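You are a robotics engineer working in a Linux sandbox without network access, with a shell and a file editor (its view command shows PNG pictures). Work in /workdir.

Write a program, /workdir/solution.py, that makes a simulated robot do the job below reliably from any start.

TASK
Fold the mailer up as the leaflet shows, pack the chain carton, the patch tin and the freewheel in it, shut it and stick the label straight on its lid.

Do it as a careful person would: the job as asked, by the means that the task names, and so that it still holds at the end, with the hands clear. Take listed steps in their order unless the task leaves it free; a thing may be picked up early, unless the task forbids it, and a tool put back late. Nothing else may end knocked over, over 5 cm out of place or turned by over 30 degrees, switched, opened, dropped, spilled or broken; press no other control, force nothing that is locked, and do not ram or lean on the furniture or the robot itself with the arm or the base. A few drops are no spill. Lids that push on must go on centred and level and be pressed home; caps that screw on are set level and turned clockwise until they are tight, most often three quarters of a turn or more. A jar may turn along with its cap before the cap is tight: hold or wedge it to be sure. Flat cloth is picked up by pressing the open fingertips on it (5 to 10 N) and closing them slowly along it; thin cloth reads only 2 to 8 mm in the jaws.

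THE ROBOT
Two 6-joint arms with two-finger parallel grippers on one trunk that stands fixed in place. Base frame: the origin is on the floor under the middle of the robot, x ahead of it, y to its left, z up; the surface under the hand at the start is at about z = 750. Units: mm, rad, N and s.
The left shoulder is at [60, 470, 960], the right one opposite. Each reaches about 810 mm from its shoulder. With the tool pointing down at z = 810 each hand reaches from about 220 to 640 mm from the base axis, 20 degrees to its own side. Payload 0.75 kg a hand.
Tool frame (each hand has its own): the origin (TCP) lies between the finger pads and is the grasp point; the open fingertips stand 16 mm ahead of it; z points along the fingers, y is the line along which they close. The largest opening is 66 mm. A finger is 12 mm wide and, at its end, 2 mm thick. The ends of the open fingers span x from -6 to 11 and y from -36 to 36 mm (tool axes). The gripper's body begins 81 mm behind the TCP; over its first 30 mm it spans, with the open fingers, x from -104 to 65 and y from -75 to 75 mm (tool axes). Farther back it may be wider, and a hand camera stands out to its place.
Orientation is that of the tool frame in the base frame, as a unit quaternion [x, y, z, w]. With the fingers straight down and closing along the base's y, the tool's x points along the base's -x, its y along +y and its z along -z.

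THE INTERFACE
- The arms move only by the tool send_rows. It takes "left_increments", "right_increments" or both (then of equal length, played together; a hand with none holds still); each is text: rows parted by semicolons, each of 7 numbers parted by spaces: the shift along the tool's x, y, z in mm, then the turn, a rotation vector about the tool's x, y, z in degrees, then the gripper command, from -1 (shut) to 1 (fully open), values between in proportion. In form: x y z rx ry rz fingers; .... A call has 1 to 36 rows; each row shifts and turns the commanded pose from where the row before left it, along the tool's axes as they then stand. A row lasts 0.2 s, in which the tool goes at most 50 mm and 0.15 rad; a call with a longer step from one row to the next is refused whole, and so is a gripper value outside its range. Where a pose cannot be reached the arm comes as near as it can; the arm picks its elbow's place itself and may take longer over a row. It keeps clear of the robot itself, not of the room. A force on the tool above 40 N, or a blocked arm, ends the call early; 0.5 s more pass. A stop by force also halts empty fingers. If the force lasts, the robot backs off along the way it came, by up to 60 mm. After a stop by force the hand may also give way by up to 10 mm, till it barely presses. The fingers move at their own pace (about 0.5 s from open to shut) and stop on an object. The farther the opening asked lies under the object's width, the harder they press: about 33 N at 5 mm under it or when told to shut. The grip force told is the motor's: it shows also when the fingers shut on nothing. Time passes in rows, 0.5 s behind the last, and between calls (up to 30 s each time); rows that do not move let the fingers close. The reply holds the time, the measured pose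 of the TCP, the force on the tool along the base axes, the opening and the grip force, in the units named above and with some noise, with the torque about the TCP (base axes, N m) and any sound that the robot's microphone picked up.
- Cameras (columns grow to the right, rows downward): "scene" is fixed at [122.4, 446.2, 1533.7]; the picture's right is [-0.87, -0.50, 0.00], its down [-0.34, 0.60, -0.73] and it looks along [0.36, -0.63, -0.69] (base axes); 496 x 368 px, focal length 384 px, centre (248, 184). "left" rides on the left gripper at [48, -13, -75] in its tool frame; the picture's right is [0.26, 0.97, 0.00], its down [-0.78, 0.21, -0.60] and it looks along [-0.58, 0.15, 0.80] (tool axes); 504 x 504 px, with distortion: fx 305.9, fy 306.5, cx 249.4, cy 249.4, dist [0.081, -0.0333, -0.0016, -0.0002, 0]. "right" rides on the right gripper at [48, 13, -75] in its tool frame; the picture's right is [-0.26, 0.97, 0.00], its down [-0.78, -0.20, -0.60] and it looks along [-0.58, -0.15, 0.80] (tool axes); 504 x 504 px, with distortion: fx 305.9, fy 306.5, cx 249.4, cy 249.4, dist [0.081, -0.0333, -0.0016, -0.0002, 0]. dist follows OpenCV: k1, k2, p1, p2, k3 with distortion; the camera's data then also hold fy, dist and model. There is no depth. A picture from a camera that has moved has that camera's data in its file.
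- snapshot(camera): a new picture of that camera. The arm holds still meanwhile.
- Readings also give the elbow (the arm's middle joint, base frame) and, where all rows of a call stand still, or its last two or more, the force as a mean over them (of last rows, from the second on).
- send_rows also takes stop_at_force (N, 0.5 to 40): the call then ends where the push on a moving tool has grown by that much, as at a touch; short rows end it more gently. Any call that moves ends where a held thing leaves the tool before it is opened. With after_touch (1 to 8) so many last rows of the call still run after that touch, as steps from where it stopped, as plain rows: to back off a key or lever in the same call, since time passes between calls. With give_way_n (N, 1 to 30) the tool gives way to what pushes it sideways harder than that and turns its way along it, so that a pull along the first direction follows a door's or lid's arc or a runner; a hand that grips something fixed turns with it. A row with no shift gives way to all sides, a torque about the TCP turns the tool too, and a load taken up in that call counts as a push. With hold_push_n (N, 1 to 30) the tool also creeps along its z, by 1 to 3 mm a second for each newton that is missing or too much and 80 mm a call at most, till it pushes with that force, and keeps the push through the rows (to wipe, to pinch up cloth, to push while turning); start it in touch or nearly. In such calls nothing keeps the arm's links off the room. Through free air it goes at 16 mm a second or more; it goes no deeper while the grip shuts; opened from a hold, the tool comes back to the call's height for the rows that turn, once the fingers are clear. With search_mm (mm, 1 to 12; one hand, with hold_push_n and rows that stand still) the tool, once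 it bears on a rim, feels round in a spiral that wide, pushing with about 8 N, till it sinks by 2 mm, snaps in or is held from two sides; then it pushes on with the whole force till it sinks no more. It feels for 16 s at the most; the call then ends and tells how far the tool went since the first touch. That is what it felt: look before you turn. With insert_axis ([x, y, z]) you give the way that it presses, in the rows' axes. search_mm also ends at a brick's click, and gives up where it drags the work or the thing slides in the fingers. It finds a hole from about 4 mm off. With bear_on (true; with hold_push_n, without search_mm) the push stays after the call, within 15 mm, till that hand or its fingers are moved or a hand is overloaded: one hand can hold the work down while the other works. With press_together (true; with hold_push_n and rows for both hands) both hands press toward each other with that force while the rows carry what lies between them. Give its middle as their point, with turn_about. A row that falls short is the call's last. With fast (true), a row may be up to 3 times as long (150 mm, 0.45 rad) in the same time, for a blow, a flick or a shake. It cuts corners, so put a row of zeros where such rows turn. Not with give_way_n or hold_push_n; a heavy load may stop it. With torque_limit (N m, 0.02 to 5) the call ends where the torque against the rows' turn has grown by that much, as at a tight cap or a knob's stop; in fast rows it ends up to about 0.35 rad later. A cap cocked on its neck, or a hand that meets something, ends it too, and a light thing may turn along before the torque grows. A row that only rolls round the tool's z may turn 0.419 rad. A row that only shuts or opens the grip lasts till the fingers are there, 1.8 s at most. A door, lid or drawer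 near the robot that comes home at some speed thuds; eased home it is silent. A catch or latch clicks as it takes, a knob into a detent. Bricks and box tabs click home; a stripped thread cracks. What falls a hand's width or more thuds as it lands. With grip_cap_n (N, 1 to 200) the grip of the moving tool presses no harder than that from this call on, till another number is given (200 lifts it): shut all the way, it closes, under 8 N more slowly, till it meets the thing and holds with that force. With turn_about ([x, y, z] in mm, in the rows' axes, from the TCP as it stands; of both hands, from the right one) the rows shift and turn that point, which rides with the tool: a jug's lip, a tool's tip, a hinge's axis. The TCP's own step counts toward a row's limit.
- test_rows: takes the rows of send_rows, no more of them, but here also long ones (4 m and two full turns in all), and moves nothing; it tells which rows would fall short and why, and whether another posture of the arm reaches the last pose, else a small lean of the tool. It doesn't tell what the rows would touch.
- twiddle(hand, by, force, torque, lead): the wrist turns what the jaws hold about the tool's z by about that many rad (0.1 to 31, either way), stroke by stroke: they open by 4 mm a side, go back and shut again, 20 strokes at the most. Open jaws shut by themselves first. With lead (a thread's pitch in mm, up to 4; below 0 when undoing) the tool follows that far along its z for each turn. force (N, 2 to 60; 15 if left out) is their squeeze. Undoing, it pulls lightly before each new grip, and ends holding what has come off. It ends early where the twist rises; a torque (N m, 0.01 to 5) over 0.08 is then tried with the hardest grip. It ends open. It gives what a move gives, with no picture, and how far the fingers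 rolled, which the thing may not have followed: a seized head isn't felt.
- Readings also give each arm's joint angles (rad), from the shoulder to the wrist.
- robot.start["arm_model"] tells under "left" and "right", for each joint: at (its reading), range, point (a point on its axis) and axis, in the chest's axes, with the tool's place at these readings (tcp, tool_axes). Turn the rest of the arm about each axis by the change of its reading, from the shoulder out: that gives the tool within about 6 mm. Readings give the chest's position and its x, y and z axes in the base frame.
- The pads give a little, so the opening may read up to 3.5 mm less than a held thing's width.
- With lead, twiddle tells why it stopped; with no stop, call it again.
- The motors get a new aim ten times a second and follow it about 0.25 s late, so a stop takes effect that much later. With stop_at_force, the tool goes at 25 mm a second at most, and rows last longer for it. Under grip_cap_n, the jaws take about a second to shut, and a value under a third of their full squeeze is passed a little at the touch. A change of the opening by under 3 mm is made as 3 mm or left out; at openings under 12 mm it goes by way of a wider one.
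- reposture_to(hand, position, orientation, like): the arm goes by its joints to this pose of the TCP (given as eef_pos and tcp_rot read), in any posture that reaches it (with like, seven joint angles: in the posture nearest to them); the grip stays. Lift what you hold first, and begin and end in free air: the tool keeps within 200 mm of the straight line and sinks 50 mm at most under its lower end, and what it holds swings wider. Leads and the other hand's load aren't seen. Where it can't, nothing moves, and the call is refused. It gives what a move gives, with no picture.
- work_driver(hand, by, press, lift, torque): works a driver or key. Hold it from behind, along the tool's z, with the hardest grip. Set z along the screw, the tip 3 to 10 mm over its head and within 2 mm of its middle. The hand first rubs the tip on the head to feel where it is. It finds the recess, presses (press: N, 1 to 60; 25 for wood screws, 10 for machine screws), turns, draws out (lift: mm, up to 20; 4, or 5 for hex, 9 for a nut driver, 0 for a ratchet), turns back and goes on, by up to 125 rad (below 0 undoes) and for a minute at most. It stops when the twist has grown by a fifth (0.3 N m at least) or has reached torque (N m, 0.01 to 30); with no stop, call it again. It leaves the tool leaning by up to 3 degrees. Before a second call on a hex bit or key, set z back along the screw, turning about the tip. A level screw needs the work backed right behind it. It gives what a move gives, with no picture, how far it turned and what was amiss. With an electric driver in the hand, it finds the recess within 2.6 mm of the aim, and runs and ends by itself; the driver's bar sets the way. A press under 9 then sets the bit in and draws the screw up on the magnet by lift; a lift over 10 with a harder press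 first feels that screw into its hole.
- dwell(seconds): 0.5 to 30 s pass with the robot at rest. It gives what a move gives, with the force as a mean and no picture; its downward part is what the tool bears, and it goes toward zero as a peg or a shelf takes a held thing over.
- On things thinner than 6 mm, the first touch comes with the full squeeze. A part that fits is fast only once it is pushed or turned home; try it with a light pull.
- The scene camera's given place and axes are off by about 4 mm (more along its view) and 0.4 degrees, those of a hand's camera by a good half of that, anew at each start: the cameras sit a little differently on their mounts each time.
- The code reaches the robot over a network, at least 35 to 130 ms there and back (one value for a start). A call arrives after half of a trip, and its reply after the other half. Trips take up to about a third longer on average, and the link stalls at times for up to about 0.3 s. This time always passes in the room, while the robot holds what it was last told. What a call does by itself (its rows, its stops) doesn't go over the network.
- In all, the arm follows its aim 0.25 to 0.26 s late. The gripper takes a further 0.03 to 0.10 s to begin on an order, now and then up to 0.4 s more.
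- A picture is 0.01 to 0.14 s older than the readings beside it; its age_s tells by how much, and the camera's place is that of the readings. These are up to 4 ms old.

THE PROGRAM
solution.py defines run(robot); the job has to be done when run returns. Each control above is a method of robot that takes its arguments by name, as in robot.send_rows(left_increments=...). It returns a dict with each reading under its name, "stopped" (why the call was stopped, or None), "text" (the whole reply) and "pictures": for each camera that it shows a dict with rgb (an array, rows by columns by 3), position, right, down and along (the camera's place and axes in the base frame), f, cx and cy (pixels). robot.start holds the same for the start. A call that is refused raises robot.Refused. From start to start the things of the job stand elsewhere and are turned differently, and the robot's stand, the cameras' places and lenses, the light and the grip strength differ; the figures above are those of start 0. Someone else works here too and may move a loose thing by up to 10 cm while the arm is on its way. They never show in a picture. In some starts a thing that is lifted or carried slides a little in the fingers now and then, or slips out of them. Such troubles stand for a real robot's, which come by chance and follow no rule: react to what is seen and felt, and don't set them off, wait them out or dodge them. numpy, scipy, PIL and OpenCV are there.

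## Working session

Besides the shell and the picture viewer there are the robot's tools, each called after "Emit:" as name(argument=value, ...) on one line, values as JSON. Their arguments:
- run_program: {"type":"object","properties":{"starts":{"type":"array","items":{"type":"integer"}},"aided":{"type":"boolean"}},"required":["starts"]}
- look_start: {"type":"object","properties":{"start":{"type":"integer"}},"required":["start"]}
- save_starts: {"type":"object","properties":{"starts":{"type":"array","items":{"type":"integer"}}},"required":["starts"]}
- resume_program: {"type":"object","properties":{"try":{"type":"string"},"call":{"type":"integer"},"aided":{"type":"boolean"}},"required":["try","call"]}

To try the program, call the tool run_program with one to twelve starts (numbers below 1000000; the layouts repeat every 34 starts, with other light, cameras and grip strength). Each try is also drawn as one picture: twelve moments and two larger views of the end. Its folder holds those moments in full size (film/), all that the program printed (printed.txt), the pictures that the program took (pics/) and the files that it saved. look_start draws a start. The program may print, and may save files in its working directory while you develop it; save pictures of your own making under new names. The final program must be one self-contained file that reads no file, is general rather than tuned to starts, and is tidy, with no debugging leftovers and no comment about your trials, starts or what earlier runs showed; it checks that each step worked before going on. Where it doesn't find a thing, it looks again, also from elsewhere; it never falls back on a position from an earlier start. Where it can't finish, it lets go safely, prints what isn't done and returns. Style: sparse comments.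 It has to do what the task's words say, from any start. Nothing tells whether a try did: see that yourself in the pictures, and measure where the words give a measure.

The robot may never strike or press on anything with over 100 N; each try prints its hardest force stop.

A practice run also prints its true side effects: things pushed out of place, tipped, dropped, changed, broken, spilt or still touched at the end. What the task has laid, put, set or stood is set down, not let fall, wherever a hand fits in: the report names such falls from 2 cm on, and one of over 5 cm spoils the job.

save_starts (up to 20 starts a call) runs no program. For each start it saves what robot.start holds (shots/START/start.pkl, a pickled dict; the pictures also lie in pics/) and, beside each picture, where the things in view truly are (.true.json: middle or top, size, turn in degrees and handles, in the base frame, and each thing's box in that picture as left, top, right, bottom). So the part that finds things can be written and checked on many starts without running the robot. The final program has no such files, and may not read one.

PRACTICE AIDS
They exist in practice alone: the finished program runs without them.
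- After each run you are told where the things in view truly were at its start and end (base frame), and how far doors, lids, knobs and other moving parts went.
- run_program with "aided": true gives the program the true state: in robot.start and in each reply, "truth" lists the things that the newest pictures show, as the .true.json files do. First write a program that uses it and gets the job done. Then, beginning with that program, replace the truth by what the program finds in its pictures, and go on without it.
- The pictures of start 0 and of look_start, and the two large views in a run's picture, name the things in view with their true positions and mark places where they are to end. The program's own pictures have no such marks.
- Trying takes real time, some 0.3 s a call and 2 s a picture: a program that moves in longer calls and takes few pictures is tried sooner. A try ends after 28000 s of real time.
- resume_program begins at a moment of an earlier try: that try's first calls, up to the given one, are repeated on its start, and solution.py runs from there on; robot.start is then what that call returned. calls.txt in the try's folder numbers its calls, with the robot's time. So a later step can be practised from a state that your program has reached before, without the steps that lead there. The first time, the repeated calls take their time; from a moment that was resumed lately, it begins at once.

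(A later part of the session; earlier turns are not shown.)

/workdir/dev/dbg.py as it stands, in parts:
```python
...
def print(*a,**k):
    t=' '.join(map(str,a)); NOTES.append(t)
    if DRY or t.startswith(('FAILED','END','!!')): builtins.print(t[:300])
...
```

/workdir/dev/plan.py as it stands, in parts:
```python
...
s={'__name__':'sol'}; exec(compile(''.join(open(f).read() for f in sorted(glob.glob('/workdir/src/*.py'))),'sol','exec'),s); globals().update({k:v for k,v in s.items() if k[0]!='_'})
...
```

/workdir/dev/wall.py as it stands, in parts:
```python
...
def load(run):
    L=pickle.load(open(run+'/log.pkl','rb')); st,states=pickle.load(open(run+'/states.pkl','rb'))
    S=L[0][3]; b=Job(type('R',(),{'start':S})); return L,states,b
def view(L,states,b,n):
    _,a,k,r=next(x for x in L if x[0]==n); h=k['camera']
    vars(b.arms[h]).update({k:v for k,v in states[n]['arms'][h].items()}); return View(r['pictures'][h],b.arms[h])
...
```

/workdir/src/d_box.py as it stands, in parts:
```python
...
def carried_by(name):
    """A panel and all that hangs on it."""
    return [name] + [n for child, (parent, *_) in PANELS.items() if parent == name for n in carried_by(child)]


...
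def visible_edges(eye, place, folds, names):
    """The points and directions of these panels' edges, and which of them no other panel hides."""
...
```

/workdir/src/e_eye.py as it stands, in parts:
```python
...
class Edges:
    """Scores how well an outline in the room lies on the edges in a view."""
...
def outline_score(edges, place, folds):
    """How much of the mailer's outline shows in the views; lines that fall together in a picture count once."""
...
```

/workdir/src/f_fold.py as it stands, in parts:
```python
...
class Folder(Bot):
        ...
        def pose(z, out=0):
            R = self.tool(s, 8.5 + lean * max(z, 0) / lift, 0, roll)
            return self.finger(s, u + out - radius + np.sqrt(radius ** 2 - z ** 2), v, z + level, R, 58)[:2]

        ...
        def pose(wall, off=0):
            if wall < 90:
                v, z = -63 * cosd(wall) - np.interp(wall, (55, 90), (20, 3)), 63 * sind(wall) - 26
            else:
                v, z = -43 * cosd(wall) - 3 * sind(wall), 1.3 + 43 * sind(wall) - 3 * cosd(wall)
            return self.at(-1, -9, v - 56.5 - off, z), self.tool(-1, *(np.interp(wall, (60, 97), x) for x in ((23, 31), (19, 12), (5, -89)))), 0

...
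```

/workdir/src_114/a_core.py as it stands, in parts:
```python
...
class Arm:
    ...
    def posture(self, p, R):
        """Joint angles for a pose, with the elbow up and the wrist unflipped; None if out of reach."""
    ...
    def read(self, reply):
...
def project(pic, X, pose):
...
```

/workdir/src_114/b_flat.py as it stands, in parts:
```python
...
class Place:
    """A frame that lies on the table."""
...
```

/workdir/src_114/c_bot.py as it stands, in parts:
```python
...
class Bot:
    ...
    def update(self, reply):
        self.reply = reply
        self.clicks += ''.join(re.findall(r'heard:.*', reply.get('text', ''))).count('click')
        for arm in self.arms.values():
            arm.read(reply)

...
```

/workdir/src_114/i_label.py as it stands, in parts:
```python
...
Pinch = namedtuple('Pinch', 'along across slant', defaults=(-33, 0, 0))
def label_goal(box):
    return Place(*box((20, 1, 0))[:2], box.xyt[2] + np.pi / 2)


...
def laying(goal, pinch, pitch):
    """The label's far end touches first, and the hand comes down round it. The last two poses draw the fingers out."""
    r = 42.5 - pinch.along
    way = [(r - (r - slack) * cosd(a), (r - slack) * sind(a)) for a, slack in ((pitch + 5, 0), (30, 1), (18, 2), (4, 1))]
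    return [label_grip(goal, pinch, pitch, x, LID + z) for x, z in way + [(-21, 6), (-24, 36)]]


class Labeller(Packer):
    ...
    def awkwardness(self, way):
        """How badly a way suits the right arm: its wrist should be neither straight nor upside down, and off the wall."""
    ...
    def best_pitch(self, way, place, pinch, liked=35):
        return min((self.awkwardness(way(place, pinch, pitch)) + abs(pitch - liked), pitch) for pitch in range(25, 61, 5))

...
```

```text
truly, parts that move: mailer back wall turns from 90 (shut) to 0 (open) degrees: -0 at the start, -0.1 to 91.2 on the way, 90.9 at the end; mailer right back ear turns from 90 (shut) to 0 (open) degrees: 0 at the start, -0.1 to 172 on the way, 89.5 at the end; mailer lid turns from 90 (shut) to 0 (open) degrees: -0 at the start, -29.3 to 91.5 on the way, 91.5 at the end; mailer left front ear turns from 90 (shut) to 0 (open) degrees: -0 at the start, -55.8 to 152.8 on the way, 89.5 at the end; mailer right outer wall turns from 90 (shut) to 0 (open) degrees: -0 at the start, -0.1 to 91 on the way, 89.6 at the end; mailer right lid wing turns from 90 (shut) to 0 (open) degrees: 0 at the start, -4.9 to 102.2 on the way, 89 at the end; mailer right wall top turns from 90 (shut) to 0 (open) degrees: 0 at the start, -0.7 to 98.1 on the way, 88 at the end; mailer left back ear turns from 90 (shut) to 0 (open) degrees: 0 at the start, 0 to 172 on the way, 89.5 at the end
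END 493 1311.8 [378 -28 751 y-90 t0] BW91 FW89 LIW85 LLW96 LOW90 LWT94 L92 RIW91 RLW89 ROW90 RWT88 TF88

start 218: the program ran to its end; ended at 1304 s after 495 calls; force stops 0; side effects: none; picture: runs/121_start218/film.png
truly, at the start (base frame, mm): mailer middle [365.0, -140.0, 751.0], turned -114.0 degrees; chain carton middle [435.0, 270.0, 759.0], turned 95.0 degrees; mailer inside top [369.0, -142.0, 753.0], turned -114.0 degrees; patch tin middle [612.0, 241.0, 758.0], turned -144.0 degrees; freewheel middle [547.0, 115.0, 758.0], turned -117.0 degrees; label middle [473.0, -450.0, 825.0], turned -87.0 degrees; mailer right front ear middle [239.0, -211.0, 751.0], turned to -0.0 degrees (shut 90.0, open 0.0); mailer front wall middle [285.0, -105.0, 751.0], turned to 0.0 degrees (shut 90.0, open 0.0); mailer right outer wall middle [315.0, -255.0, 751.0], turned to -0.0 degrees (shut 90.0, open 0.0); mailer right wall top middle [301.0, -287.0, 751.0], turned to 0.0 degrees (shut 90.0, open 0.0); mailer right back ear middle [398.0, -280.0, 751.0], turned to 0.0 degrees (shut 90.0, open 0.0); mailer back wall middle [446.0, -176.0, 751.0], turned to -0.0 degrees (shut 90.0, open 0.0); mailer right inner wall middle [287.0, -318.0, 751.0], turned to 0.0 degrees (shut 90.0, open 0.0); mailer left front ear middle [332.0, 0.0, 751.0], turned to -0.0 degrees (shut 90.0, open 0.0); mailer left outer wall middle [415.0, -26.0, 751.0], turned to -0.0 degrees (shut 90.0, open 0.0); mailer left back ear middle [490.0, -70.0, 751.0], turned to 0.0 degrees (shut 90.0, open 0.0)
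truly, at the end (base frame, mm): mailer middle [381.0, -23.0, 751.0], turned -90.0 degrees; label middle [384.0, -44.0, 814.0], turned -89.0 degrees; mailer right wall top middle [381.0, -114.0, 815.0], turned to 86.5 degrees (shut 90.0, open 0.0); mailer right outer wall middle [381.0, -117.0, 783.0], turned to 89.6 degrees (shut 90.0, open 0.0); mailer right lid wing middle [382.0, -106.0, 789.0], turned to 89.0 degrees (shut 90.0, open 0.0); mailer right inner wall middle [381.0, -110.0, 784.0], turned to 92.9 degrees (shut 90.0, open 0.0); mailer left wall top middle [381.0, 67.0, 815.0], turned to 80.8 degrees (shut 90.0, open 0.0); mailer left outer wall middle [381.0, 70.0, 783.0], turned to 89.6 degrees (shut 90.0, open 0.0); mailer left inner wall middle [381.0, 63.0, 785.0], turned to 98.5 degrees (shut 90.0, open 0.0); mailer lid middle [381.0, -23.0, 812.0], turned to 91.5 degrees (shut 90.0, open 0.0); mailer front wall middle [324.0, -23.0, 783.0], turned to 89.4 degrees (shut 90.0, open 0.0); mailer tuck flap middle [327.0, -23.0, 782.0], turned to 88.1 degrees (shut 90.0, open 0.0); label feeder middle [515.0, -448.0, 787.0], turned -87.0 degrees; mailer back wall middle [437.0, -24.0, 783.0], turned to 90.9 degrees (shut 90.0, open 0.0)
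truly, parts that move: mailer right front ear turns from 90 (shut) to 0 (open) degrees: -0 at the start, -40.8 to 155.5 on the way, 89.5 at the end; mailer front wall turns from 90 (shut) to 0 (open) degrees: 0 at the start, 0 to 150 on the way, 89.4 at the end; mailer right outer wall turns from 90 (shut) to 0 (open) degrees: -0 at the start, -0 to 92.2 on the way, 89.6 at the end; mailer right wall top turns from 90 (shut) to 0 (open) degrees: 0 at the start, -0.1 to 97.9 on the way, 86.5 at the end; mailer right back ear turns from 90 (shut) to 0 (open) degrees: 0 at the start, -0.1 to 172 on the way, 89.5 at the end; mailer back wall turns from 90 (shut) to 0 (open) degrees: -0 at the start, -0.1 to 92.5 on the way, 90.9 at the end; mailer right inner wall turns from 90 (shut) to 0 (open) degrees: 0 at the start, -0.1 to 110.2 on the way, 92.9 at the end; mailer left front ear turns from 90 (shut) to 0 (open) degrees: -0 at the start, -44.4 to 152.3 on the way, 89.5 at the end
END 495 1304.0 [381 -23 751 y-90 t0] BW91 FW89 LIW98 LOW90 LWT81 L92 RIW93 RLW89 ROW90 RWT86 TF88

start 219: the program ran to its end; ended at 1337 s after 505 calls; force stops 0; side effects: none; picture: runs/121_start219/film.png
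truly, at the start (base frame, mm): mailer middle [304.0, -133.0, 751.0], turned -104.0 degrees; chain carton middle [595.0, 63.0, 759.0], turned 169.0 degrees; mailer inside top [307.0, -134.0, 753.0], turned -104.0 degrees; patch tin middle [485.0, 295.0, 758.0], turned -116.0 degrees; freewheel middle [313.0, 210.0, 758.0], turned 98.0 degrees; label middle [529.0, -491.0, 825.0], turned -121.0 degrees; mailer right back ear middle [359.0, -265.0, 751.0], turned to 0.0 degrees (shut 90.0, open 0.0); mailer left inner wall middle [351.0, 56.0, 751.0], turned to 0.0 degrees (shut 90.0, open 0.0); mailer right outer wall middle [273.0, -254.0, 751.0], turned to -0.0 degrees (shut 90.0, open 0.0); mailer left wall top middle [343.0, 22.0, 751.0], turned to 0.0 degrees (shut 90.0, open 0.0); mailer back wall middle [389.0, -154.0, 751.0], turned to -0.0 degrees (shut 90.0, open 0.0); mailer right wall top middle [264.0, -287.0, 751.0], turned to 0.0 degrees (shut 90.0, open 0.0); mailer left outer wall middle [334.0, -11.0, 751.0], turned to -0.0 degrees (shut 90.0, open 0.0); mailer right lid wing middle [447.0, -278.0, 751.0], turned to 0.0 degrees (shut 90.0, open 0.0); mailer right inner wall middle [256.0, -321.0, 751.0], turned to 0.0 degrees (shut 90.0, open 0.0); mailer left front ear middle [248.0, 0.0, 751.0], turned to -0.0 degrees (shut 90.0, open 0.0)
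truly, at the end (base frame, mm): label middle [385.0, -38.0, 814.0], turned -89.0 degrees; mailer right wall top middle [381.0, -111.0, 815.0], turned to 86.0 degrees (shut 90.0, open 0.0); mailer right outer wall middle [381.0, -114.0, 783.0], turned to 89.6 degrees (shut 90.0, open 0.0); mailer right lid wing middle [382.0, -103.0, 789.0], turned to 89.0 degrees (shut 90.0, open 0.0); mailer right inner wall middle [381.0, -107.0, 784.0], turned to 93.4 degrees (shut 90.0, open 0.0); mailer left wall top middle [379.0, 70.0, 815.0], turned to 83.1 degrees (shut 90.0, open 0.0); mailer left outer wall middle [379.0, 73.0, 783.0], turned to 89.6 degrees (shut 90.0, open 0.0); mailer left inner wall middle [379.0, 66.0, 784.0], turned to 96.2 degrees (shut 90.0, open 0.0); mailer lid middle [381.0, -20.0, 812.0], turned to 91.5 degrees (shut 90.0, open 0.0); mailer front wall middle [323.0, -21.0, 783.0], turned to 89.4 degrees (shut 90.0, open 0.0); mailer tuck flap middle [327.0, -21.0, 782.0], turned to 88.1 degrees (shut 90.0, open 0.0); mailer back wall middle [436.0, -20.0, 783.0], turned to 90.9 degrees (shut 90.0, open 0.0); label feeder middle [564.0, -512.0, 787.0], turned -121.0 degrees
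truly, parts that move: mailer right back ear turns from 90 (shut) to 0 (open) degrees: 0 at the start, -0.1 to 172 on the way, 89.5 at the end; mailer left inner wall turns from 90 (shut) to 0 (open) degrees: 0 at the start, 0 to 111.7 on the way, 96.2 at the end; mailer right outer wall turns from 90 (shut) to 0 (open) degrees: -0 at the start, -0 to 90.9 on the way, 89.6 at the end; mailer left wall top turns from 90 (shut) to 0 (open) degrees: 0 at the start, -0.1 to 98.3 on the way, 83.1 at the end; mailer back wall turns from 90 (shut) to 0 (open) degrees: -0 at the start, -0.2 to 92.5 on the way, 90.9 at the end; mailer right wall top turns from 90 (shut) to 0 (open) degrees: 0 at the start, -0.8 to 98.2 on the way, 86 at the end; mailer left outer wall turns from 90 (shut) to 0 (open) degrees: -0 at the start, -0 to 90.4 on the way, 89.6 at the end; mailer right lid wing turns from 90 (shut) to 0 (open) degrees: 0 at the start, -4.9 to 100.7 on the way, 89 at the end
END 505 1337.3 [380 -19 751 y-89 t0] BW91 FW89 LIW96 LOW90 LWT83 L92 RIW93 RLW89 ROW90 RWT86 TF88

start 220: the program ran to its end; ended at 712 s after 258 calls; force stops 0; side effects: none; picture: runs/121_start220/film.png
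truly, at the start (base frame, mm): mailer middle [342.0, -100.0, 751.0], turned -97.0 degrees; chain carton middle [569.0, 207.0, 759.0], turned 75.0 degrees; mailer inside top [345.0, -101.0, 753.0], turned -97.0 degrees; patch tin middle [524.0, 91.0, 758.0], turned -10.0 degrees; freewheel middle [446.0, 192.0, 758.0], turned -119.0 degrees; label middle [512.0, -478.0, 825.0], turned -55.0 degrees; mailer right outer wall middle [325.0, -224.0, 751.0], turned to -0.0 degrees (shut 90.0, open 0.0); mailer left front ear middle [270.0, 25.0, 751.0], turned to -0.0 degrees (shut 90.0, open 0.0); mailer right front ear middle [241.0, -203.0, 751.0], turned to -0.0 degrees (shut 90.0, open 0.0); mailer front wall middle [255.0, -89.0, 751.0], turned to -0.0 degrees (shut 90.0, open 0.0); mailer right wall top middle [321.0, -259.0, 751.0], turned to 0.0 degrees (shut 90.0, open 0.0); mailer left wall top middle [362.0, 58.0, 751.0], turned to 0.0 degrees (shut 90.0, open 0.0); mailer left inner wall middle [366.0, 92.0, 751.0], turned to 0.0 degrees (shut 90.0, open 0.0); mailer left outer wall middle [358.0, 23.0, 751.0], turned to -0.0 degrees (shut 90.0, open 0.0); mailer right back ear middle [413.0, -226.0, 751.0], turned to 0.0 degrees (shut 90.0, open 0.0); mailer back wall middle [429.0, -112.0, 751.0], turned to -0.0 degrees (shut 90.0, open 0.0)
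truly, at the end (base frame, mm): mailer middle [343.0, -26.0, 751.0], turned -92.0 degrees; chain carton middle [569.0, 207.0, 759.0], turned 75.0 degrees; mailer inside top [347.0, -26.0, 753.0], turned -92.0 degrees; patch tin middle [497.0, 299.0, 758.0], turned 0.0 degrees; freewheel middle [446.0, 192.0, 758.0], turned -119.0 degrees; label middle [512.0, -478.0, 825.0], turned -55.0 degrees; mailer right inner wall middle [337.0, -220.0, 752.0], turned to -0.0 degrees (shut 90.0, open 0.0); mailer right wall top middle [338.0, -186.0, 752.0], turned to -0.0 degrees (shut 90.0, open 0.0); mailer left inner wall middle [350.0, 168.0, 752.0], turned to 0.0 degrees (shut 90.0, open 0.0); mailer right outer wall middle [339.0, -151.0, 752.0], turned to 0.0 degrees (shut 90.0, open 0.0); mailer right front ear middle [271.0, -134.0, 782.0], turned to -34.8 degrees (shut 90.0, open 0.0); mailer left wall top middle [349.0, 133.0, 752.0], turned to -0.1 degrees (shut 90.0, open 0.0); mailer right back ear middle [427.0, -114.0, 776.0], turned to 101.9 degrees (shut 90.0, open 0.0); mailer left front ear middle [282.0, 89.0, 782.0], turned to -24.2 degrees (shut 90.0, open 0.0); mailer left outer wall middle [348.0, 99.0, 752.0], turned to 0.1 degrees (shut 90.0, open 0.0); mailer right lid wing middle [515.0, -137.0, 752.0], turned to 0.3 degrees (shut 90.0, open 0.0)
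truly, parts that move: mailer right outer wall turns from 90 (shut) to 0 (open) degrees: -0 at the start, -0 to 0.4 on the way, 0 at the end; mailer left front ear turns from 90 (shut) to 0 (open) degrees: -0 at the start, -63.7 to 91.3 on the way, -24.2 at the end; mailer right front ear turns from 90 (shut) to 0 (open) degrees: -0 at the start, -62.9 to 0.2 on the way, -34.8 at the end; mailer front wall turns from 90 (shut) to 0 (open) degrees: -0 at the start, -0.1 to 156.2 on the way, 93.8 at the end; mailer right wall top turns from 90 (shut) to 0 (open) degrees: 0 at the start, 0 to 0 on the way, -0 at the end; mailer left wall top turns from 90 (shut) to 0 (open) degrees: 0 at the start, -0.1 to 0 on the way, -0.1 at the end; mailer left inner wall turns from 90 (shut) to 0 (open) degrees: 0 at the start, 0 to 0.2 on the way, 0 at the end; mailer left outer wall turns from 90 (shut) to 0 (open) degrees: -0 at the start, -0 to 0.3 on the way, 0.1 at the end
!! 181 overfold_front (): the front has sprung back
!! 202 overfold_front (): the front has sprung back
!! 230 overfold_front (): the front has sprung back
!! 258 overfold_front (): the front has sprung back
FAILED 258 the front has sprung back ['fold', 'work', 'overfold_front']
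END 258 710.1 [343 -26 751 y-92 t0] LFE-24 RBE102 RFE-35

start 221: the program ran to its end; ended at 1413 s after 539 calls; force stops 0; side effects: none; picture: runs/121_start221/film.png
truly, at the start (base frame, mm): mailer middle [291.0, -48.0, 751.0], turned -115.0 degrees; chain carton middle [549.0, 97.0, 759.0], turned 9.0 degrees; mailer inside top [295.0, -49.0, 753.0], turned -115.0 degrees; patch tin middle [357.0, 296.0, 758.0], turned -8.0 degrees; freewheel middle [243.0, 158.0, 758.0], turned -178.0 degrees; label middle [442.0, -330.0, 825.0], turned -123.0 degrees; mailer back wall middle [371.0, -85.0, 751.0], turned to -0.0 degrees (shut 90.0, open 0.0); mailer right back ear middle [321.0, -188.0, 751.0], turned to 0.0 degrees (shut 90.0, open 0.0); mailer lid middle [449.0, -121.0, 751.0], turned to -0.0 degrees (shut 90.0, open 0.0); mailer right outer wall middle [239.0, -161.0, 751.0], turned to -0.0 degrees (shut 90.0, open 0.0); mailer right lid wing middle [405.0, -217.0, 751.0], turned to 0.0 degrees (shut 90.0, open 0.0); mailer left back ear middle [418.0, 20.0, 751.0], turned to 0.0 degrees (shut 90.0, open 0.0); mailer right wall top middle [224.0, -193.0, 751.0], turned to 0.0 degrees (shut 90.0, open 0.0); mailer front wall middle [212.0, -11.0, 751.0], turned to 0.0 degrees (shut 90.0, open 0.0); mailer left outer wall middle [344.0, 66.0, 751.0], turned to -0.0 degrees (shut 90.0, open 0.0); mailer left lid wing middle [494.0, -26.0, 751.0], turned to 0.0 degrees (shut 90.0, open 0.0)
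truly, at the end (base frame, mm): label middle [383.0, -39.0, 814.0], turned -89.0 degrees; mailer right wall top middle [380.0, -113.0, 815.0], turned to 87.8 degrees (shut 90.0, open 0.0); mailer right outer wall middle [380.0, -116.0, 783.0], turned to 89.6 degrees (shut 90.0, open 0.0); mailer right lid wing middle [381.0, -105.0, 789.0], turned to 89.0 degrees (shut 90.0, open 0.0); mailer right inner wall middle [380.0, -109.0, 784.0], turned to 91.5 degrees (shut 90.0, open 0.0); label feeder middle [476.0, -352.0, 787.0], turned -124.0 degrees; mailer left wall top middle [378.0, 68.0, 815.0], turned to 84.1 degrees (shut 90.0, open 0.0); mailer left outer wall middle [378.0, 71.0, 783.0], turned to 89.6 degrees (shut 90.0, open 0.0); mailer left inner wall middle [378.0, 64.0, 784.0], turned to 95.2 degrees (shut 90.0, open 0.0); mailer lid middle [380.0, -22.0, 812.0], turned to 91.5 degrees (shut 90.0, open 0.0); mailer front wall middle [323.0, -23.0, 783.0], turned to 89.4 degrees (shut 90.0, open 0.0); mailer tuck flap middle [326.0, -23.0, 782.0], turned to 88.1 degrees (shut 90.0, open 0.0); mailer back wall middle [435.0, -22.0, 783.0], turned to 91.0 degrees (shut 90.0, open 0.0); mailer leaflet middle [709.0, -179.0, 883.0], turned -96.0 degrees
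truly, parts that move: mailer back wall turns from 90 (shut) to 0 (open) degrees: -0 at the start, -0 to 91.2 on the way, 91 at the end; mailer right back ear turns from 90 (shut) to 0 (open) degrees: 0 at the start, -0.1 to 172 on the way, 89.5 at the end; mailer lid turns from 90 (shut) to 0 (open) degrees: -0 at the start, -58.2 to 91.5 on the way, 91.5 at the end; mailer right outer wall turns from 90 (shut) to 0 (open) degrees: -0 at the start, -0.1 to 91 on the way, 89.6 at the end; mailer right lid wing turns from 90 (shut) to 0 (open) degrees: 0 at the start, 0 to 104.6 on the way, 89 at the end; mailer left back ear turns from 90 (shut) to 0 (open) degrees: 0 at the start, 0 to 172 on the way, 89.5 at the end; mailer right wall top turns from 90 (shut) to 0 (open) degrees: 0 at the start, -1.1 to 98.2 on the way, 87.8 at the end; mailer front wall turns from 90 (shut) to 0 (open) degrees: 0 at the start, 0 to 150.3 on the way, 89.4 at the end
END 539 1412.9 [379 -22 751 y-89 t0] BW91 FW89 LIW95 LOW90 LWT84 L92 RIW92 RLW89 ROW90 RWT88 TF88

start 236: the program ran to its end; ended at 1469 s after 559 calls; force stops 0; side effects: none; picture: runs/121_start236/film.png
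truly, at the start (base frame, mm): mailer middle [345.0, -165.0, 751.0], turned -78.0 degrees; chain carton middle [554.0, 107.0, 759.0], turned -68.0 degrees; mailer inside top [349.0, -164.0, 753.0], turned -78.0 degrees; patch tin middle [456.0, 100.0, 758.0], turned -14.0 degrees; freewheel middle [283.0, 135.0, 758.0], turned 164.0 degrees; label middle [387.0, -493.0, 825.0], turned -100.0 degrees; mailer right outer wall middle [372.0, -287.0, 751.0], turned to -0.0 degrees (shut 90.0, open 0.0); mailer right wall top middle [379.0, -321.0, 751.0], turned to 0.0 degrees (shut 90.0, open 0.0); mailer right back ear middle [454.0, -258.0, 751.0], turned to 0.0 degrees (shut 90.0, open 0.0); mailer right inner wall middle [387.0, -354.0, 751.0], turned to 0.0 degrees (shut 90.0, open 0.0); mailer left inner wall middle [303.0, 25.0, 751.0], turned to 0.0 degrees (shut 90.0, open 0.0); mailer left wall top middle [310.0, -9.0, 751.0], turned to 0.0 degrees (shut 90.0, open 0.0); mailer right front ear middle [285.0, -296.0, 751.0], turned to -0.0 degrees (shut 90.0, open 0.0); mailer left outer wall middle [318.0, -43.0, 751.0], turned to -0.0 degrees (shut 90.0, open 0.0); mailer right lid wing middle [538.0, -230.0, 751.0], turned to 0.0 degrees (shut 90.0, open 0.0); mailer back wall middle [431.0, -146.0, 751.0], turned to -0.0 degrees (shut 90.0, open 0.0)
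truly, at the end (base frame, mm): mailer middle [381.0, -27.0, 751.0], turned -91.0 degrees; label middle [383.0, -45.0, 814.0], turned -91.0 degrees; mailer right wall top middle [379.0, -117.0, 815.0], turned to 89.9 degrees (shut 90.0, open 0.0); mailer right outer wall middle [379.0, -121.0, 783.0], turned to 89.6 degrees (shut 90.0, open 0.0); mailer right lid wing middle [381.0, -110.0, 789.0], turned to 89.0 degrees (shut 90.0, open 0.0); mailer right inner wall middle [379.0, -114.0, 784.0], turned to 89.5 degrees (shut 90.0, open 0.0); mailer left wall top middle [383.0, 63.0, 815.0], turned to 85.9 degrees (shut 90.0, open 0.0); mailer left outer wall middle [383.0, 66.0, 783.0], turned to 89.6 degrees (shut 90.0, open 0.0); mailer left inner wall middle [382.0, 59.0, 784.0], turned to 93.4 degrees (shut 90.0, open 0.0); mailer left lid wing middle [384.0, 53.0, 789.0], turned to 95.6 degrees (shut 90.0, open 0.0); mailer lid middle [381.0, -27.0, 812.0], turned to 91.5 degrees (shut 90.0, open 0.0); mailer front wall middle [324.0, -26.0, 783.0], turned to 89.4 degrees (shut 90.0, open 0.0); mailer tuck flap middle [327.0, -26.0, 782.0], turned to 88.1 degrees (shut 90.0, open 0.0); mailer back wall middle [437.0, -28.0, 783.0], turned to 90.9 degrees (shut 90.0, open 0.0); label feeder middle [429.0, -500.0, 787.0], turned -101.0 degrees; mailer leaflet middle [758.0, -219.0, 883.0], turned -98.0 degrees
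truly, parts that move: mailer right outer wall turns from 90 (shut) to 0 (open) degrees: -0 at the start, -0 to 91 on the way, 89.6 at the end; mailer right wall top turns from 90 (shut) to 0 (open) degrees: 0 at the start, -42.1 to 98.2 on the way, 89.9 at the end; mailer right back ear turns from 90 (shut) to 0 (open) degrees: 0 at the start, -0.1 to 172 on the way, 89.7 at the end; mailer right inner wall turns from 90 (shut) to 0 (open) degrees: 0 at the start, -13.8 to 109.7 on the way, 89.5 at the end; mailer left inner wall turns from 90 (shut) to 0 (open) degrees: 0 at the start, 0 to 108.5 on the way, 93.4 at the end; mailer left wall top turns from 90 (shut) to 0 (open) degrees: 0 at the start, -0.2 to 98.2 on the way, 85.9 at the end; mailer right front ear turns from 90 (shut) to 0 (open) degrees: -0 at the start, -47.4 to 153.1 on the way, 89.5 at the end; mailer left outer wall turns from 90 (shut) to 0 (open) degrees: -0 at the start, -0 to 90.6 on the way, 89.6 at the end
!! 31 lay_out (): the freewheel is no longer where it was
END 559 1468.6 [381 -27 751 y-91 t0] BW91 FW89 LIW93 LLW96 LOW90 LWT86 L92 RIW90 RLW89 ROW90 RWT90 TF88

start 237: the program ran to its end; ended at 1385 s after 520 calls; force stops 0; side effects: none; picture: runs/121_start237/film.png
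truly, at the start (base frame, mm): mailer middle [329.0, -145.0, 751.0], turned -118.0 degrees; chain carton middle [473.0, 114.0, 759.0], turned -71.0 degrees; mailer inside top [332.0, -147.0, 753.0], turned -118.0 degrees; patch tin middle [609.0, 244.0, 758.0], turned 51.0 degrees; freewheel middle [275.0, 234.0, 758.0], turned -99.0 degrees; label middle [536.0, -489.0, 825.0], turned -115.0 degrees; mailer right lid wing middle [434.0, -319.0, 751.0], turned to 0.0 degrees (shut 90.0, open 0.0); mailer right back ear middle [352.0, -287.0, 751.0], turned to 0.0 degrees (shut 90.0, open 0.0); mailer lid middle [483.0, -226.0, 751.0], turned to -0.0 degrees (shut 90.0, open 0.0); mailer back wall middle [407.0, -186.0, 751.0], turned to -0.0 degrees (shut 90.0, open 0.0); mailer tuck flap middle [556.0, -265.0, 751.0], turned to -0.0 degrees (shut 90.0, open 0.0); mailer right outer wall middle [271.0, -255.0, 751.0], turned to -0.0 degrees (shut 90.0, open 0.0); mailer right wall top middle [254.0, -286.0, 751.0], turned to 0.0 degrees (shut 90.0, open 0.0); mailer left lid wing middle [533.0, -133.0, 751.0], turned to 0.0 degrees (shut 90.0, open 0.0); mailer right inner wall middle [238.0, -316.0, 751.0], turned to 0.0 degrees (shut 90.0, open 0.0); mailer left front ear middle [306.0, -3.0, 751.0], turned to -0.0 degrees (shut 90.0, open 0.0)
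truly, at the end (base frame, mm): mailer middle [381.0, -24.0, 751.0], turned -90.0 degrees; label middle [384.0, -45.0, 814.0], turned -90.0 degrees; mailer right wall top middle [382.0, -114.0, 815.0], turned to 85.7 degrees (shut 90.0, open 0.0); mailer right outer wall middle [382.0, -117.0, 783.0], turned to 89.6 degrees (shut 90.0, open 0.0); mailer right inner wall middle [382.0, -110.0, 784.0], turned to 93.7 degrees (shut 90.0, open 0.0); mailer right lid wing middle [383.0, -106.0, 789.0], turned to 89.0 degrees (shut 90.0, open 0.0); mailer left wall top middle [381.0, 66.0, 814.0], turned to 93.5 degrees (shut 90.0, open 0.0); mailer left outer wall middle [381.0, 70.0, 783.0], turned to 89.6 degrees (shut 90.0, open 0.0); mailer left inner wall middle [381.0, 63.0, 783.0], turned to 85.8 degrees (shut 90.0, open 0.0); mailer left lid wing middle [382.0, 55.0, 789.0], turned to 97.8 degrees (shut 90.0, open 0.0); mailer lid middle [382.0, -24.0, 812.0], turned to 91.5 degrees (shut 90.0, open 0.0); mailer front wall middle [324.0, -24.0, 783.0], turned to 89.4 degrees (shut 90.0, open 0.0); mailer tuck flap middle [327.0, -24.0, 782.0], turned to 88.1 degrees (shut 90.0, open 0.0); mailer back wall middle [437.0, -23.0, 783.0], turned to 90.9 degrees (shut 90.0, open 0.0); label feeder middle [573.0, -507.0, 787.0], turned -115.0 degrees; mailer leaflet middle [767.0, -174.0, 883.0], turned -87.0 degrees
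truly, parts that move: mailer right lid wing turns from 90 (shut) to 0 (open) degrees: 0 at the start, -4.9 to 105.6 on the way, 89 at the end; mailer right back ear turns from 90 (shut) to 0 (open) degrees: 0 at the start, -0.1 to 172 on the way, 89.5 at the end; mailer lid turns from 90 (shut) to 0 (open) degrees: -0 at the start, -29.8 to 91.5 on the way, 91.5 at the end; mailer back wall turns from 90 (shut) to 0 (open) degrees: -0 at the start, -0.1 to 92.5 on the way, 90.9 at the end; mailer tuck flap turns from 90 (shut) to 0 (open) degrees: -0 at the start, -0 to 115.6 on the way, 88.1 at the end; mailer right outer wall turns from 90 (shut) to 0 (open) degrees: -0 at the start, -0 to 91 on the way, 89.6 at the end; mailer right wall top turns from 90 (shut) to 0 (open) degrees: 0 at the start, -0.2 to 98.2 on the way, 85.7 at the end; mailer left lid wing turns from 90 (shut) to 0 (open) degrees: 0 at the start, -0.1 to 163.8 on the way, 97.8 at the end
END 520 1384.9 [381 -24 751 y-90 t0] BW91 FW89 LIW86 LLW98 LOW90 LWT94 L92 RIW94 RLW89 ROW90 RWT86 TF88
```

```bash
cd /workdir && grep -E "==|over|raise|cal|!!" runs/121_start220/notes.txt | cut -c1-170 | tail -22; echo; grep -E "^(!! )?(5[4-9][0-9]|2[0-9][0-9]) " runs/121_start232/notes.txt | grep -v -E "curl|low|push|pinched|turned" | cut -c1-190 | head -48
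```

```text
cal [ 2.9  0.2 -0.3] [0.8 2.2 1.9 1.1 0.9 0.6 1.6 0.5]
cal [ 2.   0.2 -0.2] [1.  1.9 1.8 1.6 0.6 1.  1.4 1.7 2.3 1.9 1.3 0.8]
121 == t303 v2 s0.18 err [ 1.5 -1.  -0.3]  | [340 -24 752 y-91 t0] RBE102 
142 == t363 v2 s0.20 err [ 1.  -1.5  0.8]  | [341 -24 752 y-92 t0] LBE102 RBE102 
164 raise l [-88.8 -17.8  30.1] e[ 1.2 -2.3  7.8] F[ 5  3 10] w2 [345 -28 751 y-94 t0] FW73 LBE102 LFE89 RBE102 
171 == t443 v2 s0.19 err [ 1.  -1.  -0.3]  | [341 -26 752 y-91 t0] LBE102 LFE-6 RBE102 
176 over l [ 11.8 -17.3  26.8] e[2.9 1.2 5.2] F[-2 -7  9] w0 [344 -26 751 y-91 t0] FW153 LBE102 LFE-53 RBE102 RFE-52 
181 == t490 v2 s0.20 err [ 1.  -1.5 -0.3] RF+13 | [343 -26 752 y-91 t0] LBE102 LFE-12 RBE102 RFE-27 
!! 181 overfold_front (): the front has sprung back
192 == t506 v4 s0.21 err [ 1.5 -1.5 -0.3]  | [343 -26 752 y-91 t0] LBE102 LFE-12 RBE102 RFE-27 
197 over l [ 11.8 -18.9  25.7] e[ 2.8 -0.5  4.2] F[-3 -6  9] w0 [344 -26 751 y-92 t0] FW155 LBE102 LFE-59 RBE102 RFE-58 
202 == t552 v2 s0.20 err [ 0.  -1.5  0.8] RF+10 | [344 -26 752 y-92 t0] LBE102 LFE-19 RBE102 RFE-32 
!! 202 overfold_front (): the front has sprung back
213 == t568 v4 s0.21 err [ 0.5 -1.5  0.5]  | [344 -26 752 y-92 t0] LBE102 LFE-19 RBE102 RFE-32 
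225 over l [ 13.  -18.6  25.1] e[ 4.  -0.1  3.5] F[-3 -5  8] w0 [344 -26 751 y-92 t0] FW156 LBE102 LFE-62 RBE102 RFE-61 
230 == t630 v2 s0.20 err [ 0.5 -1.5  0.5] RF+12 | [343 -27 752 y-92 t0] LBE102 LFE-22 RBE102 RFE-34 
!! 230 overfold_front (): the front has sprung back
241 == t647 v4 s0.21 err [ 0.5 -1.5  0.5]  | [343 -27 752 y-92 t0] LFE-22 RBE102 RFE-34 
253 over l [ 11.  -19.5  23.6] e[ 2.  -1.1  2. ] F[-2 -5  8] w0 [344 -26 751 y-92 t0] FW156 LBE102 LFE-64 RBE102 RFE-63 
258 == t710 v2 s0.20 err [ 0.5 -2.   0.5] RF+12 | [343 -26 751 y-92 t0] LFE-24 RBE102 RFE-35 
!! 258 overfold_front (): the front has sprung back
FAILED 258 the front has sprung back ['fold', 'work', 'overfold_front']

201 == t555 v2 s0.22 err [-0.5 -2.5 -0.8]  | [344 -33 752 y-88 t0] LBE102 LFE90 RBE102 RFE92 
206 closed r [202.5 -14.7   3.4] e[6.9 0.4 0.1] F[ 22 -12  21] w49 [346 -35 751 y-88 t0] FW89 LBE102 LFE90 RFE92 
207 pried r [180.1 -14.8  49.3] e[1.3 0.2 1. ] F[10 -5  0] w38 [347 -33 751 y-89 t0] FW89 LBE102 LFE90 RFE92 RIW-11 ROW55 RWT-49 
209 side r [201.6 -13.8  15.6] e[-0.6  1.2 -1.7] F[-1  1  3] w58 [347 -33 751 y-89 t0] FW89 LBE102 LFE90 ROW22 RWT-24 
210 swung r [130.3 -13.7 114.8] e[ 2.1  1.3 -3.7] F[ 1 -1 -6] w58 [347 -34 751 y-89 t0] FW89 LBE102 LFE90 RFE92 RIW5 ROW59 RWT-5 
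211 side r [ 64.6 -13.7  60.4] e[ 8.3  3.  -4.6] F[16 -7  6] w59 [347 -34 751 y-89 t0] FW89 LBE102 LFE90 RFE102 ROW91 RWT-16 
221 == t614 v4 s0.19 err [-0.5 -2.5  0. ] RO-17 RT+19 | [348 -34 751 y-89 t0] LBE102 LFE90 RBE102 RFE92 ROW48 RWT-16 
!! 221 lift_side (1,): the right outer has sprung back
232 == t628 v4 s0.20 err [-0.5 -1.5  0. ] RO-21 RT+19 RI+22 | [348 -34 751 y-89 t0] LBE102 LFE90 RBE102 RFE92 ROW48 RWT-16 
236 side r [202.1 -14.1  17.5] e[-0.   0.9  0.2] F[-2  2  4] w58 [348 -34 751 y-89 t0] FW88 LBE102 LFE90 ROW26 RWT-22 
237 swung r [129.2 -12.9 116.6] e[ 1.   2.1 -1.8] F[ 1 -1 -6] w58 [348 -34 751 y-89 t0] FW88 LBE102 LFE90 RFE92 ROW66 RWT-14 
238 side r [ 65.  -12.9  61.2] e[ 8.7  3.8 -3.9] F[18 -8  6] w59 [348 -34 751 y-89 t0] FW88 LBE102 LFE90 RFE105 ROW91 RWT-16 
248 == t695 v4 s0.19 err [ 0.5 -1.5  0. ] RO-17 RT+19 | [348 -34 752 y-89 t0] LBE102 LFE90 RBE102 RFE92 ROW49 RWT-16 
!! 248 lift_side (1,): the right outer has sprung back
259 == t709 v4 s0.20 err [-0.5 -1.5 -0.3] RO-18 RT+19 RI+14 | [348 -34 752 y-89 t0] LBE102 LFE90 RBE102 RFE92 ROW49 RWT-16 
266 survey {'patch': (603, 298, -1), 'freew': (412, 311, 0), 'chain': (517, 268, 91)}
270 side r [202.2 -14.2  19.3] e[0.  0.8 2. ] F[-1  2  3] w58 [348 -34 751 y-89 t0] FW88 LBE102 LFE90 ROW27 RWT-22 
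271 swung r [130.4 -13.9 120.9] e[2.2 1.1 2.5] F[ 2 -1 -6] w58 [348 -34 751 y-89 t0] FW88 LBE102 LFE90 RFE92 ROW66 RWT-13 
272 side r [ 65.  -14.1  64.5] e[ 8.7  2.5 -0.5] F[17 -8  5] w59 [349 -34 751 y-89 t0] FW88 LBE102 LFE90 RFE106 ROW91 RWT-16 
282 == t792 v4 s0.19 err [-0.5 -1.5  0.3] RO-15 RT+18 | [349 -34 752 y-89 t0] LBE102 LFE90 RBE102 RFE92 ROW50 RWT-16 
289 free l [-99.3  69.3  49.3] e[-1.1  1.  -0.8] F[-8 -7  2] w44 [347 -33 751 y-88 t0] BW17 FW88 LBE82 LFE90 RBE102 RFE87 ROW49 RWT-16 
293 free l [-99.9  52.3  48.8] e[-1.5  1.3 -0.3] F[-5 -4  2] w44 [348 -33 751 y-88 t0] BW27 FW88 LBE82 LFE90 RBE102 RFE87 ROW49 RWT-16 
296 stop l [-93.1  20.   28.7] e[-1.9 -0.8 -1.7] F[ 4  0 20] w2 [348 -33 751 y-88 t0] BW92 FW88 LBE89 LFE90 RBE101 RFE87 ROW49 
297 eased l [-93.8  21.6  31.1] e[-0.7 -0.9 -0.7] F[-1  0  0] w2 [348 -33 751 y-88 t0] BW88 FW88 LBE87 LFE88 RBE101 RFE87 ROW49 
543 == t1386 v2 s0.26 err [-0.7 -3.  -0.3] LW-9 RT-6 RI+7 | [350 -29 751 y-87 t0] BW91 FW89 LIW91 LLW98 LOW90 LWT88 L91 RIW87 RLW89 ROW90 RWT93 TF88 
543 grip (np.float64(114.51375591347715), Pinch(along=-33, across=0, slant=-30), 40) r [223.1 -11.4 159. ] e[ 1.4  0.9 -1.9] F[-1  9 -2] w66 [350 -29 751 y-87 t0] BW91 FW89 LIW91 LLW98 LOW90
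543 grip (np.float64(81.35660220540375), Pinch(along=-33, across=0, slant=-40), 40) r [223.1 -11.4 159. ] e[ 1.4  0.9 -1.9] F[-1  9 -2] w66 [350 -29 751 y-87 t0] BW91 FW89 LIW91 LLW98 LOW90 
543 grip (np.float64(72.75063214455861), Pinch(along=-33, across=0, slant=-40), 40) r [223.1 -11.4 159. ] e[ 1.4  0.9 -1.9] F[-1  9 -2] w66 [350 -29 751 y-87 t0] BW91 FW89 LIW91 LLW98 LOW90 
559 == t1427 v2 s0.27 err [-0.7 -2.9 -1.1] LW-9 RT-6 RI+7 | [376 -22 751 y-75 t0] BW91 FW89 LIW91 LLW98 LOW90 LWT88 L92 RIW87 RLW89 ROW90 RWT93 TF88 
559 centred r [214.7 -81.2 172.6] e[-1.   0.7 11.8] F[1 0 1] w66 [376 -22 751 y-75 t0] BW91 FW89 LIW91 LLW98 LOW90 LWT88 L92 RIW87 RLW89 ROW90 RWT93 TF88 
562 grip (np.float64(79.38105987308212), Pinch(along=-33, across=0, slant=-40), 40) r [399.3 -32.9 314.3] e[ 0.4  1.  -3.9] F[0 7 3] w66 [376 -22 751 y-75 t0] BW91 FW89 LLW98 LOW90 LWT88 L92
565 close 1.45 [-1.2  1.3 -3. ] r [ 466.8 -125.1   94.3] e[-2.3  0.9 -2.4] F[0 3 5] w30 [376 -22 751 y-75 t0] BW91 FW89 LLW98 LOW90 LWT88 L92 RIW87 ROW90 RWT93 
567 pinch r [ 495.5 -100.6   77.7] e[ 2.6 -0.2  0.7] F[ -5 -13  11] w4 [376 -22 751 y-75 t0] BW91 FW89 LLW98 LOW90 LWT88 L92 RIW87 ROW90 RWT93 
571 == t1460 v1 s0.26 err [-1.2  0.6 -1.3] LW-9 RT-6 RI+7 | [376 -22 751 y-75 t0] BW91 FW89 LLW98 LOW90 LWT88 L92 RIW87 ROW90 RWT93 
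574 held 1.86 4 r [ 19.2 -31.3 148. ] e[-0.8  0.7 -2. ] F[ 6 -3  3] w0 [376 -22 751 y-75 t0] BW91 FW89 LIW91 LLW98 LOW90 LWT88 L92 RIW87 ROW90 RWT93 TF88 
!! 574 stick_label (): the right hand cannot reach [373. -44. 898.] [ 1.3  0.9  1.1 -1.   1.7 -3. ]
583 == t1487 v2 s0.22 err [-1.2  0.1 -1.1] LW-9 RT-6 RI+7 | [376 -22 751 y-75 t0] BW91 FW89 LLW98 LOW90 LWT88 L92 RIW87 RWT93 TF88 
586 held 1.81 5 r [ 19.8 -33.1 145.7] e[-0.2 -1.1 -4.3] F[-1 -1  3] w0 [376 -22 751 y-75 t0] BW91 FW89 LIW91 LLW98 LOW90 LWT88 L92 RIW87 ROW90 RWT93 TF88 
!! 586 stick_label (): the right hand cannot reach [373. -45. 898.] [ 1.3  0.9  1.1 -1.   1.7 -3. ]
595 == t1512 v2 s0.23 err [-1.7  0.1 -1.1] LW-9 RT-6 RI+7 | [376 -22 751 y-75 t0] BW91 FW89 LLW98 LOW90 LWT88 L92 RIW87 RWT93 TF88 
598 held 1.81 5 r [ 20.2 -32.3 144.9] e[ 0.2 -0.3 -5.1] F[ 3 -1  3] w0 [376 -22 751 y-75 t0] BW91 FW89 LIW91 LLW98 LOW90 LWT88 L92 RIW87 ROW90 RWT93 TF88 
!! 598 stick_label (): the right hand cannot reach [372. -44. 898.] [ 1.3  0.9  1.1 -1.   1.7 -3. ]
```

```bash
cd /workdir && cat > tmp/t1.py <<'EOF'
exec(open('/workdir/dev/wall.py').read().split("if __name__")[0])
np.set_printoptions(precision=2,suppress=True,linewidth=200)
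L,states,b=load('/workdir/runs/121_start232')
n=574; S=states[n]
for h,a in b.arms.items(): vars(a).update(S['arms'][h])
b.box=Place(*S['mem']['box'][1]); b.wall=S['mem']['wall']; arm=b.arms['right']
print(arm.goal,arm.limits.T, b.wall, S['mem']['label_pinch'], S['mem']['label_home'])
tip,R=arm.pose; T=S['T']['label']; print(T['centre'],T['yaw'],T['tilt'])
goal=label_goal(b.box)
for slant in (-30,-35,-40,-43,-46):
  pinch=Pinch(-33,0,slant)
  for w in (showing,laying):
    print(slant,w.__name__,[(p,int(min(999,b.awkwardness(w(goal,pinch,p))))) for p in range(25,61,5)])
pinch=Pinch(-33,0,-42)
for p in (25,30,35,40,50,60): print(p,[arm.posture(*x) for x in laying(goal,pinch,p)[::3]])
home=Place(*S['mem']['label_home'][1])
for slant in range(-50,51,10): print(slant,b.best_pitch(peeling,home,Pinch(slant=slant)),[b.best_pitch(laying,label_goal(Place(386,-24,np.radians(t-90))),Pinch(slant=slant))[0].__format__('.0f') for t in (-8,0,8,16,24)])
EOF
python tmp/t1.py; grep -E "^(!! )?5[2-9][0-9] " runs/121_start216/notes.txt | cut -c1-130 | head -12
```

```text
[ 1.37  0.85  1.2  -1.18  1.69 -2.88] [[-3.05 -1.82  0.03 -3.05 -1.83 -3.05]
 [ 3.05  1.22  3.11  3.05  2.2   3.05]] -641 ('N', (-33, 0, -40)) ('P', array([ 438.24, -515.66,    0.33]))
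[379.0, -38.0, 879.0] -75.0 31
-30 showing [(25, 1), (30, 11), (35, 21), (40, 999), (45, 999), (50, 19), (55, 10), (60, 0)]
-30 laying [(25, 999), (30, 2), (35, 14), (40, 999), (45, 999), (50, 999), (55, 999), (60, 17)]
-35 showing [(25, 6), (30, 15), (35, 999), (40, 999), (45, 999), (50, 17), (55, 8), (60, 0)]
-35 laying [(25, 999), (30, 7), (35, 18), (40, 999), (45, 999), (50, 999), (55, 999), (60, 15)]
-40 showing [(25, 10), (30, 19), (35, 999), (40, 999), (45, 999), (50, 14), (55, 5), (60, 0)]
-40 laying [(25, 999), (30, 12), (35, 999), (40, 999), (45, 999), (50, 999), (55, 999), (60, 13)]
-43 showing [(25, 13), (30, 22), (35, 999), (40, 999), (45, 21), (50, 12), (55, 3), (60, 0)]
-43 laying [(25, 999), (30, 999), (35, 999), (40, 999), (45, 999), (50, 999), (55, 20), (60, 35)]
-46 showing [(25, 16), (30, 999), (35, 999), (40, 999), (45, 18), (50, 9), (55, 0), (60, 0)]
-46 laying [(25, 999), (30, 999), (35, 999), (40, 999), (45, 999), (50, 999), (55, 42), (60, 999)]
25 [array([ 1.35,  0.99,  1.11, -1.18,  1.69, -2.84]), array([ 1.36,  1.05,  1.12, -1.17,  1.67, -2.78])]
30 [array([ 1.33,  0.97,  1.08, -1.13,  1.68, -2.95]), array([ 1.35,  1.03,  1.11, -1.11,  1.66, -2.86])]
35 [None, array([ 1.34,  1.02,  1.09, -1.06,  1.65, -2.95])]
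40 [None, None]
50 [array([ 1.25,  0.99,  0.82, -0.92,  1.76,  2.88]), None]
60 [array([ 1.2 ,  1.11,  0.52, -0.84,  1.89,  2.61]), array([ 1.26,  1.04,  0.88, -0.78,  1.73,  2.86])]
-50 (np.float64(0.0), 35) ['inf', 'inf', 'inf', 'inf', '37']
-40 (np.float64(20.73127407086634), 40) ['inf', 'inf', '20', '16', '20']
-30 (np.float64(71.98528475434972), 40) ['38', '10', '10', '7', '5']
-20 (inf, 25) ['5', '5', '5', '5', '4']
-10 (inf, 25) ['0', '0', '0', '0', '0']
0 (inf, 25) ['0', '0', '0', '0', '0']
10 (inf, 25) ['0', '0', '0', '0', '16']
20 (inf, 25) ['0', '0', '0', '33', '51']
30 (inf, 25) ['0', '8', '42', '78', '36']
40 (inf, 25) ['21', '53', '69', '23', '10']
50 (inf, 25) ['63', '61', '25', '15', '0']
528 == t1339 v2 s0.26 err [1.4 1.1 0.9]  | [381 -24 751 y-90 t0] BW91 FW89 LIW96 LOW90 LWT83 L92 RIW96 RLW89 ROW90 RWT84 TF88 
528 centred r [236.7 -42.8 161.1] e[ 2.  -2.2  7.9] F[ 1  0 -1] w66 [381 -24 751 y-90 t0] BW91 FW89 LIW96 LOW90 LWT83 L92 RIW96 RL
531 grip (np.float64(135.74148724818545), Pinch(along=-33, across=0, slant=-20), 60) r [393.3  58.6 314.1] e[-2.1 -0.9 -4.8] F[-3 
533 close 1.51 [-4.1 -1.6 -1. ] r [ 590.  -127.4  104.5] e[-3.8  1.4 -5.1] F[ 1 -2  6] w30 [381 -24 751 y-90 t0] BW91 FW89 LIW96 L
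!! 535 stick_label (): stopped in row 1 (right hand): the force on the tool passed its limit at 40 N (the readings are from after 
546 == t1371 v4 s0.27 err [1.9 0.6 1.2] LW-8 | [381 -24 751 y-90 t0] BW91 FW89 LIW96 LLW98 LOW90 LWT83 L92 RIW96 RLW89 ROW90 RWT84
549 grip (np.float64(163.34783422021047), Pinch(along=-33, across=0, slant=-30), 55) r [394.5  56.8 316.2] e[-0.8 -0.5 -2.6] F[-2 
551 close 1.53 [-6.4 -0.3 -2. ] r [ 585.9 -139.2  101.4] e[-5.3 -0.1 -4. ] F[ 2 -2  4] w30 [381 -24 751 y-90 t0] BW91 FW89 LIW96 L
553 pinch r [ 603.1 -115.4   74.9] e[ 1.3 -2.4 -2.1] F[ -2 -16  13] w8 [381 -24 751 y-90 t0] BW91 FW89 LIW96 LLW98 LOW90 LWT83 L92
557 == t1395 v1 s0.23 err [1.4 2.1 1.7]  | [381 -24 751 y-90 t0] BW91 FW89 LIW96 LOW90 LWT83 L92 RIW96 RLW89 ROW90 RWT84 stops so 
561 held 1.90 4 r [ 21.6 -32.9 140.6] e[ 1.6 -0.9 -9.4] F[ 4 -1  2] w0 [381 -24 751 y-90 t0] BW91 FW89 LIW96 LLW98 LOW90 LWT83 L92
564 laid r [ 22.5 -30.4  74.7] e[1.7 2.8 5.8] F[ 8 -2  9] w0 [381 -24 751 y-90 t0] BW91 FW89 LIW96 LLW98 LOW90 LWT83 L92 RIW96 RLW
```

```bash
cd /workdir && cat > tmp/t1.py <<'EOF'
exec(open('/workdir/dev/wall.py').read().split("if __name__")[0])
import copy
np.set_printoptions(precision=1,suppress=True,linewidth=200)
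L,states,b=load('/workdir/runs/121_start220')
snaps=[(x[0],x[2]['camera']) for x in L if x[1]=='snapshot']
print([s for s in snaps if 176<s[0]<193])
views=[]
for n,c in snaps:
    if 177<n<181 and c!='scene':
        v=view(L,states,b,n); v.arm=copy.deepcopy(v.arm); views.append(v)
M=states[181]['mem']; box=Place(*M['box'][1]); folds=M['folds']; print({k:v for k,v in folds.items() if v})
for blur in (2,1):
  E=[Edges(v,blur) for v in views]
  for le,re_ in ((-12,-27),(folds['left front ear'],folds['right front ear'])):
    print(blur,[(a,int(outline_score(E,box,{**folds,'front':a,'left front ear':le,'right front ear':re_}))) for a in range(66,104,3)])
ims=[]
for v in views:
    im=cv2.resize(np.clip(v.pic['rgb'],0,255).astype(np.uint8)[...,::-1],None,fx=2,fy=2); im=np.ascontiguousarray(im)
    for col,f in (((0,255,0),folds),((0,0,255),{**folds,'front':90,'right front ear':-27})):
        P,_,seen=visible_edges(v.pose[0],box,f,carried_by('front'))
        for p in project(v.pic,P[seen],v.pose): cv2.circle(im,tuple((p*2).astype(int).tolist()),1,col,-1)
    c=project(v.pic,box((0,-40,30)),v.pose)*2; x,y=np.clip(c.astype(int)-300,0,408); ims.append(im[y:y+600,x:x+600])
cv2.imwrite('/workdir/tmp/m.png',np.hstack(ims))
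EOF
python tmp/t1.py
```

```text
[(179, 'right'), (180, 'left'), (181, 'scene'), (186, 'right'), (187, 'left'), (189, 'right'), (190, 'left'), (192, 'scene')]
{'front': np.int64(78), 'left front ear': np.int64(-15), 'left back ear': np.int64(102), 'right front ear': np.int64(-14), 'right back ear': np.int64(105)}
2 [(66, 289), (69, 289), (72, 305), (75, 319), (78, 326), (81, 316), (84, 307), (87, 319), (90, 322), (93, 317), (96, 306), (99, 298), (102, 301)]
2 [(66, 287), (69, 290), (72, 307), (75, 326), (78, 336), (81, 326), (84, 303), (87, 310), (90, 317), (93, 312), (96, 306), (99, 302), (102, 304)]
1 [(66, 290), (69, 291), (72, 301), (75, 316), (78, 325), (81, 308), (84, 301), (87, 319), (90, 326), (93, 325), (96, 299), (99, 296), (102, 300)]
1 [(66, 288), (69, 290), (72, 303), (75, 322), (78, 334), (81, 318), (84, 300), (87, 310), (90, 318), (93, 318), (96, 304), (99, 300), (102, 303)]
```

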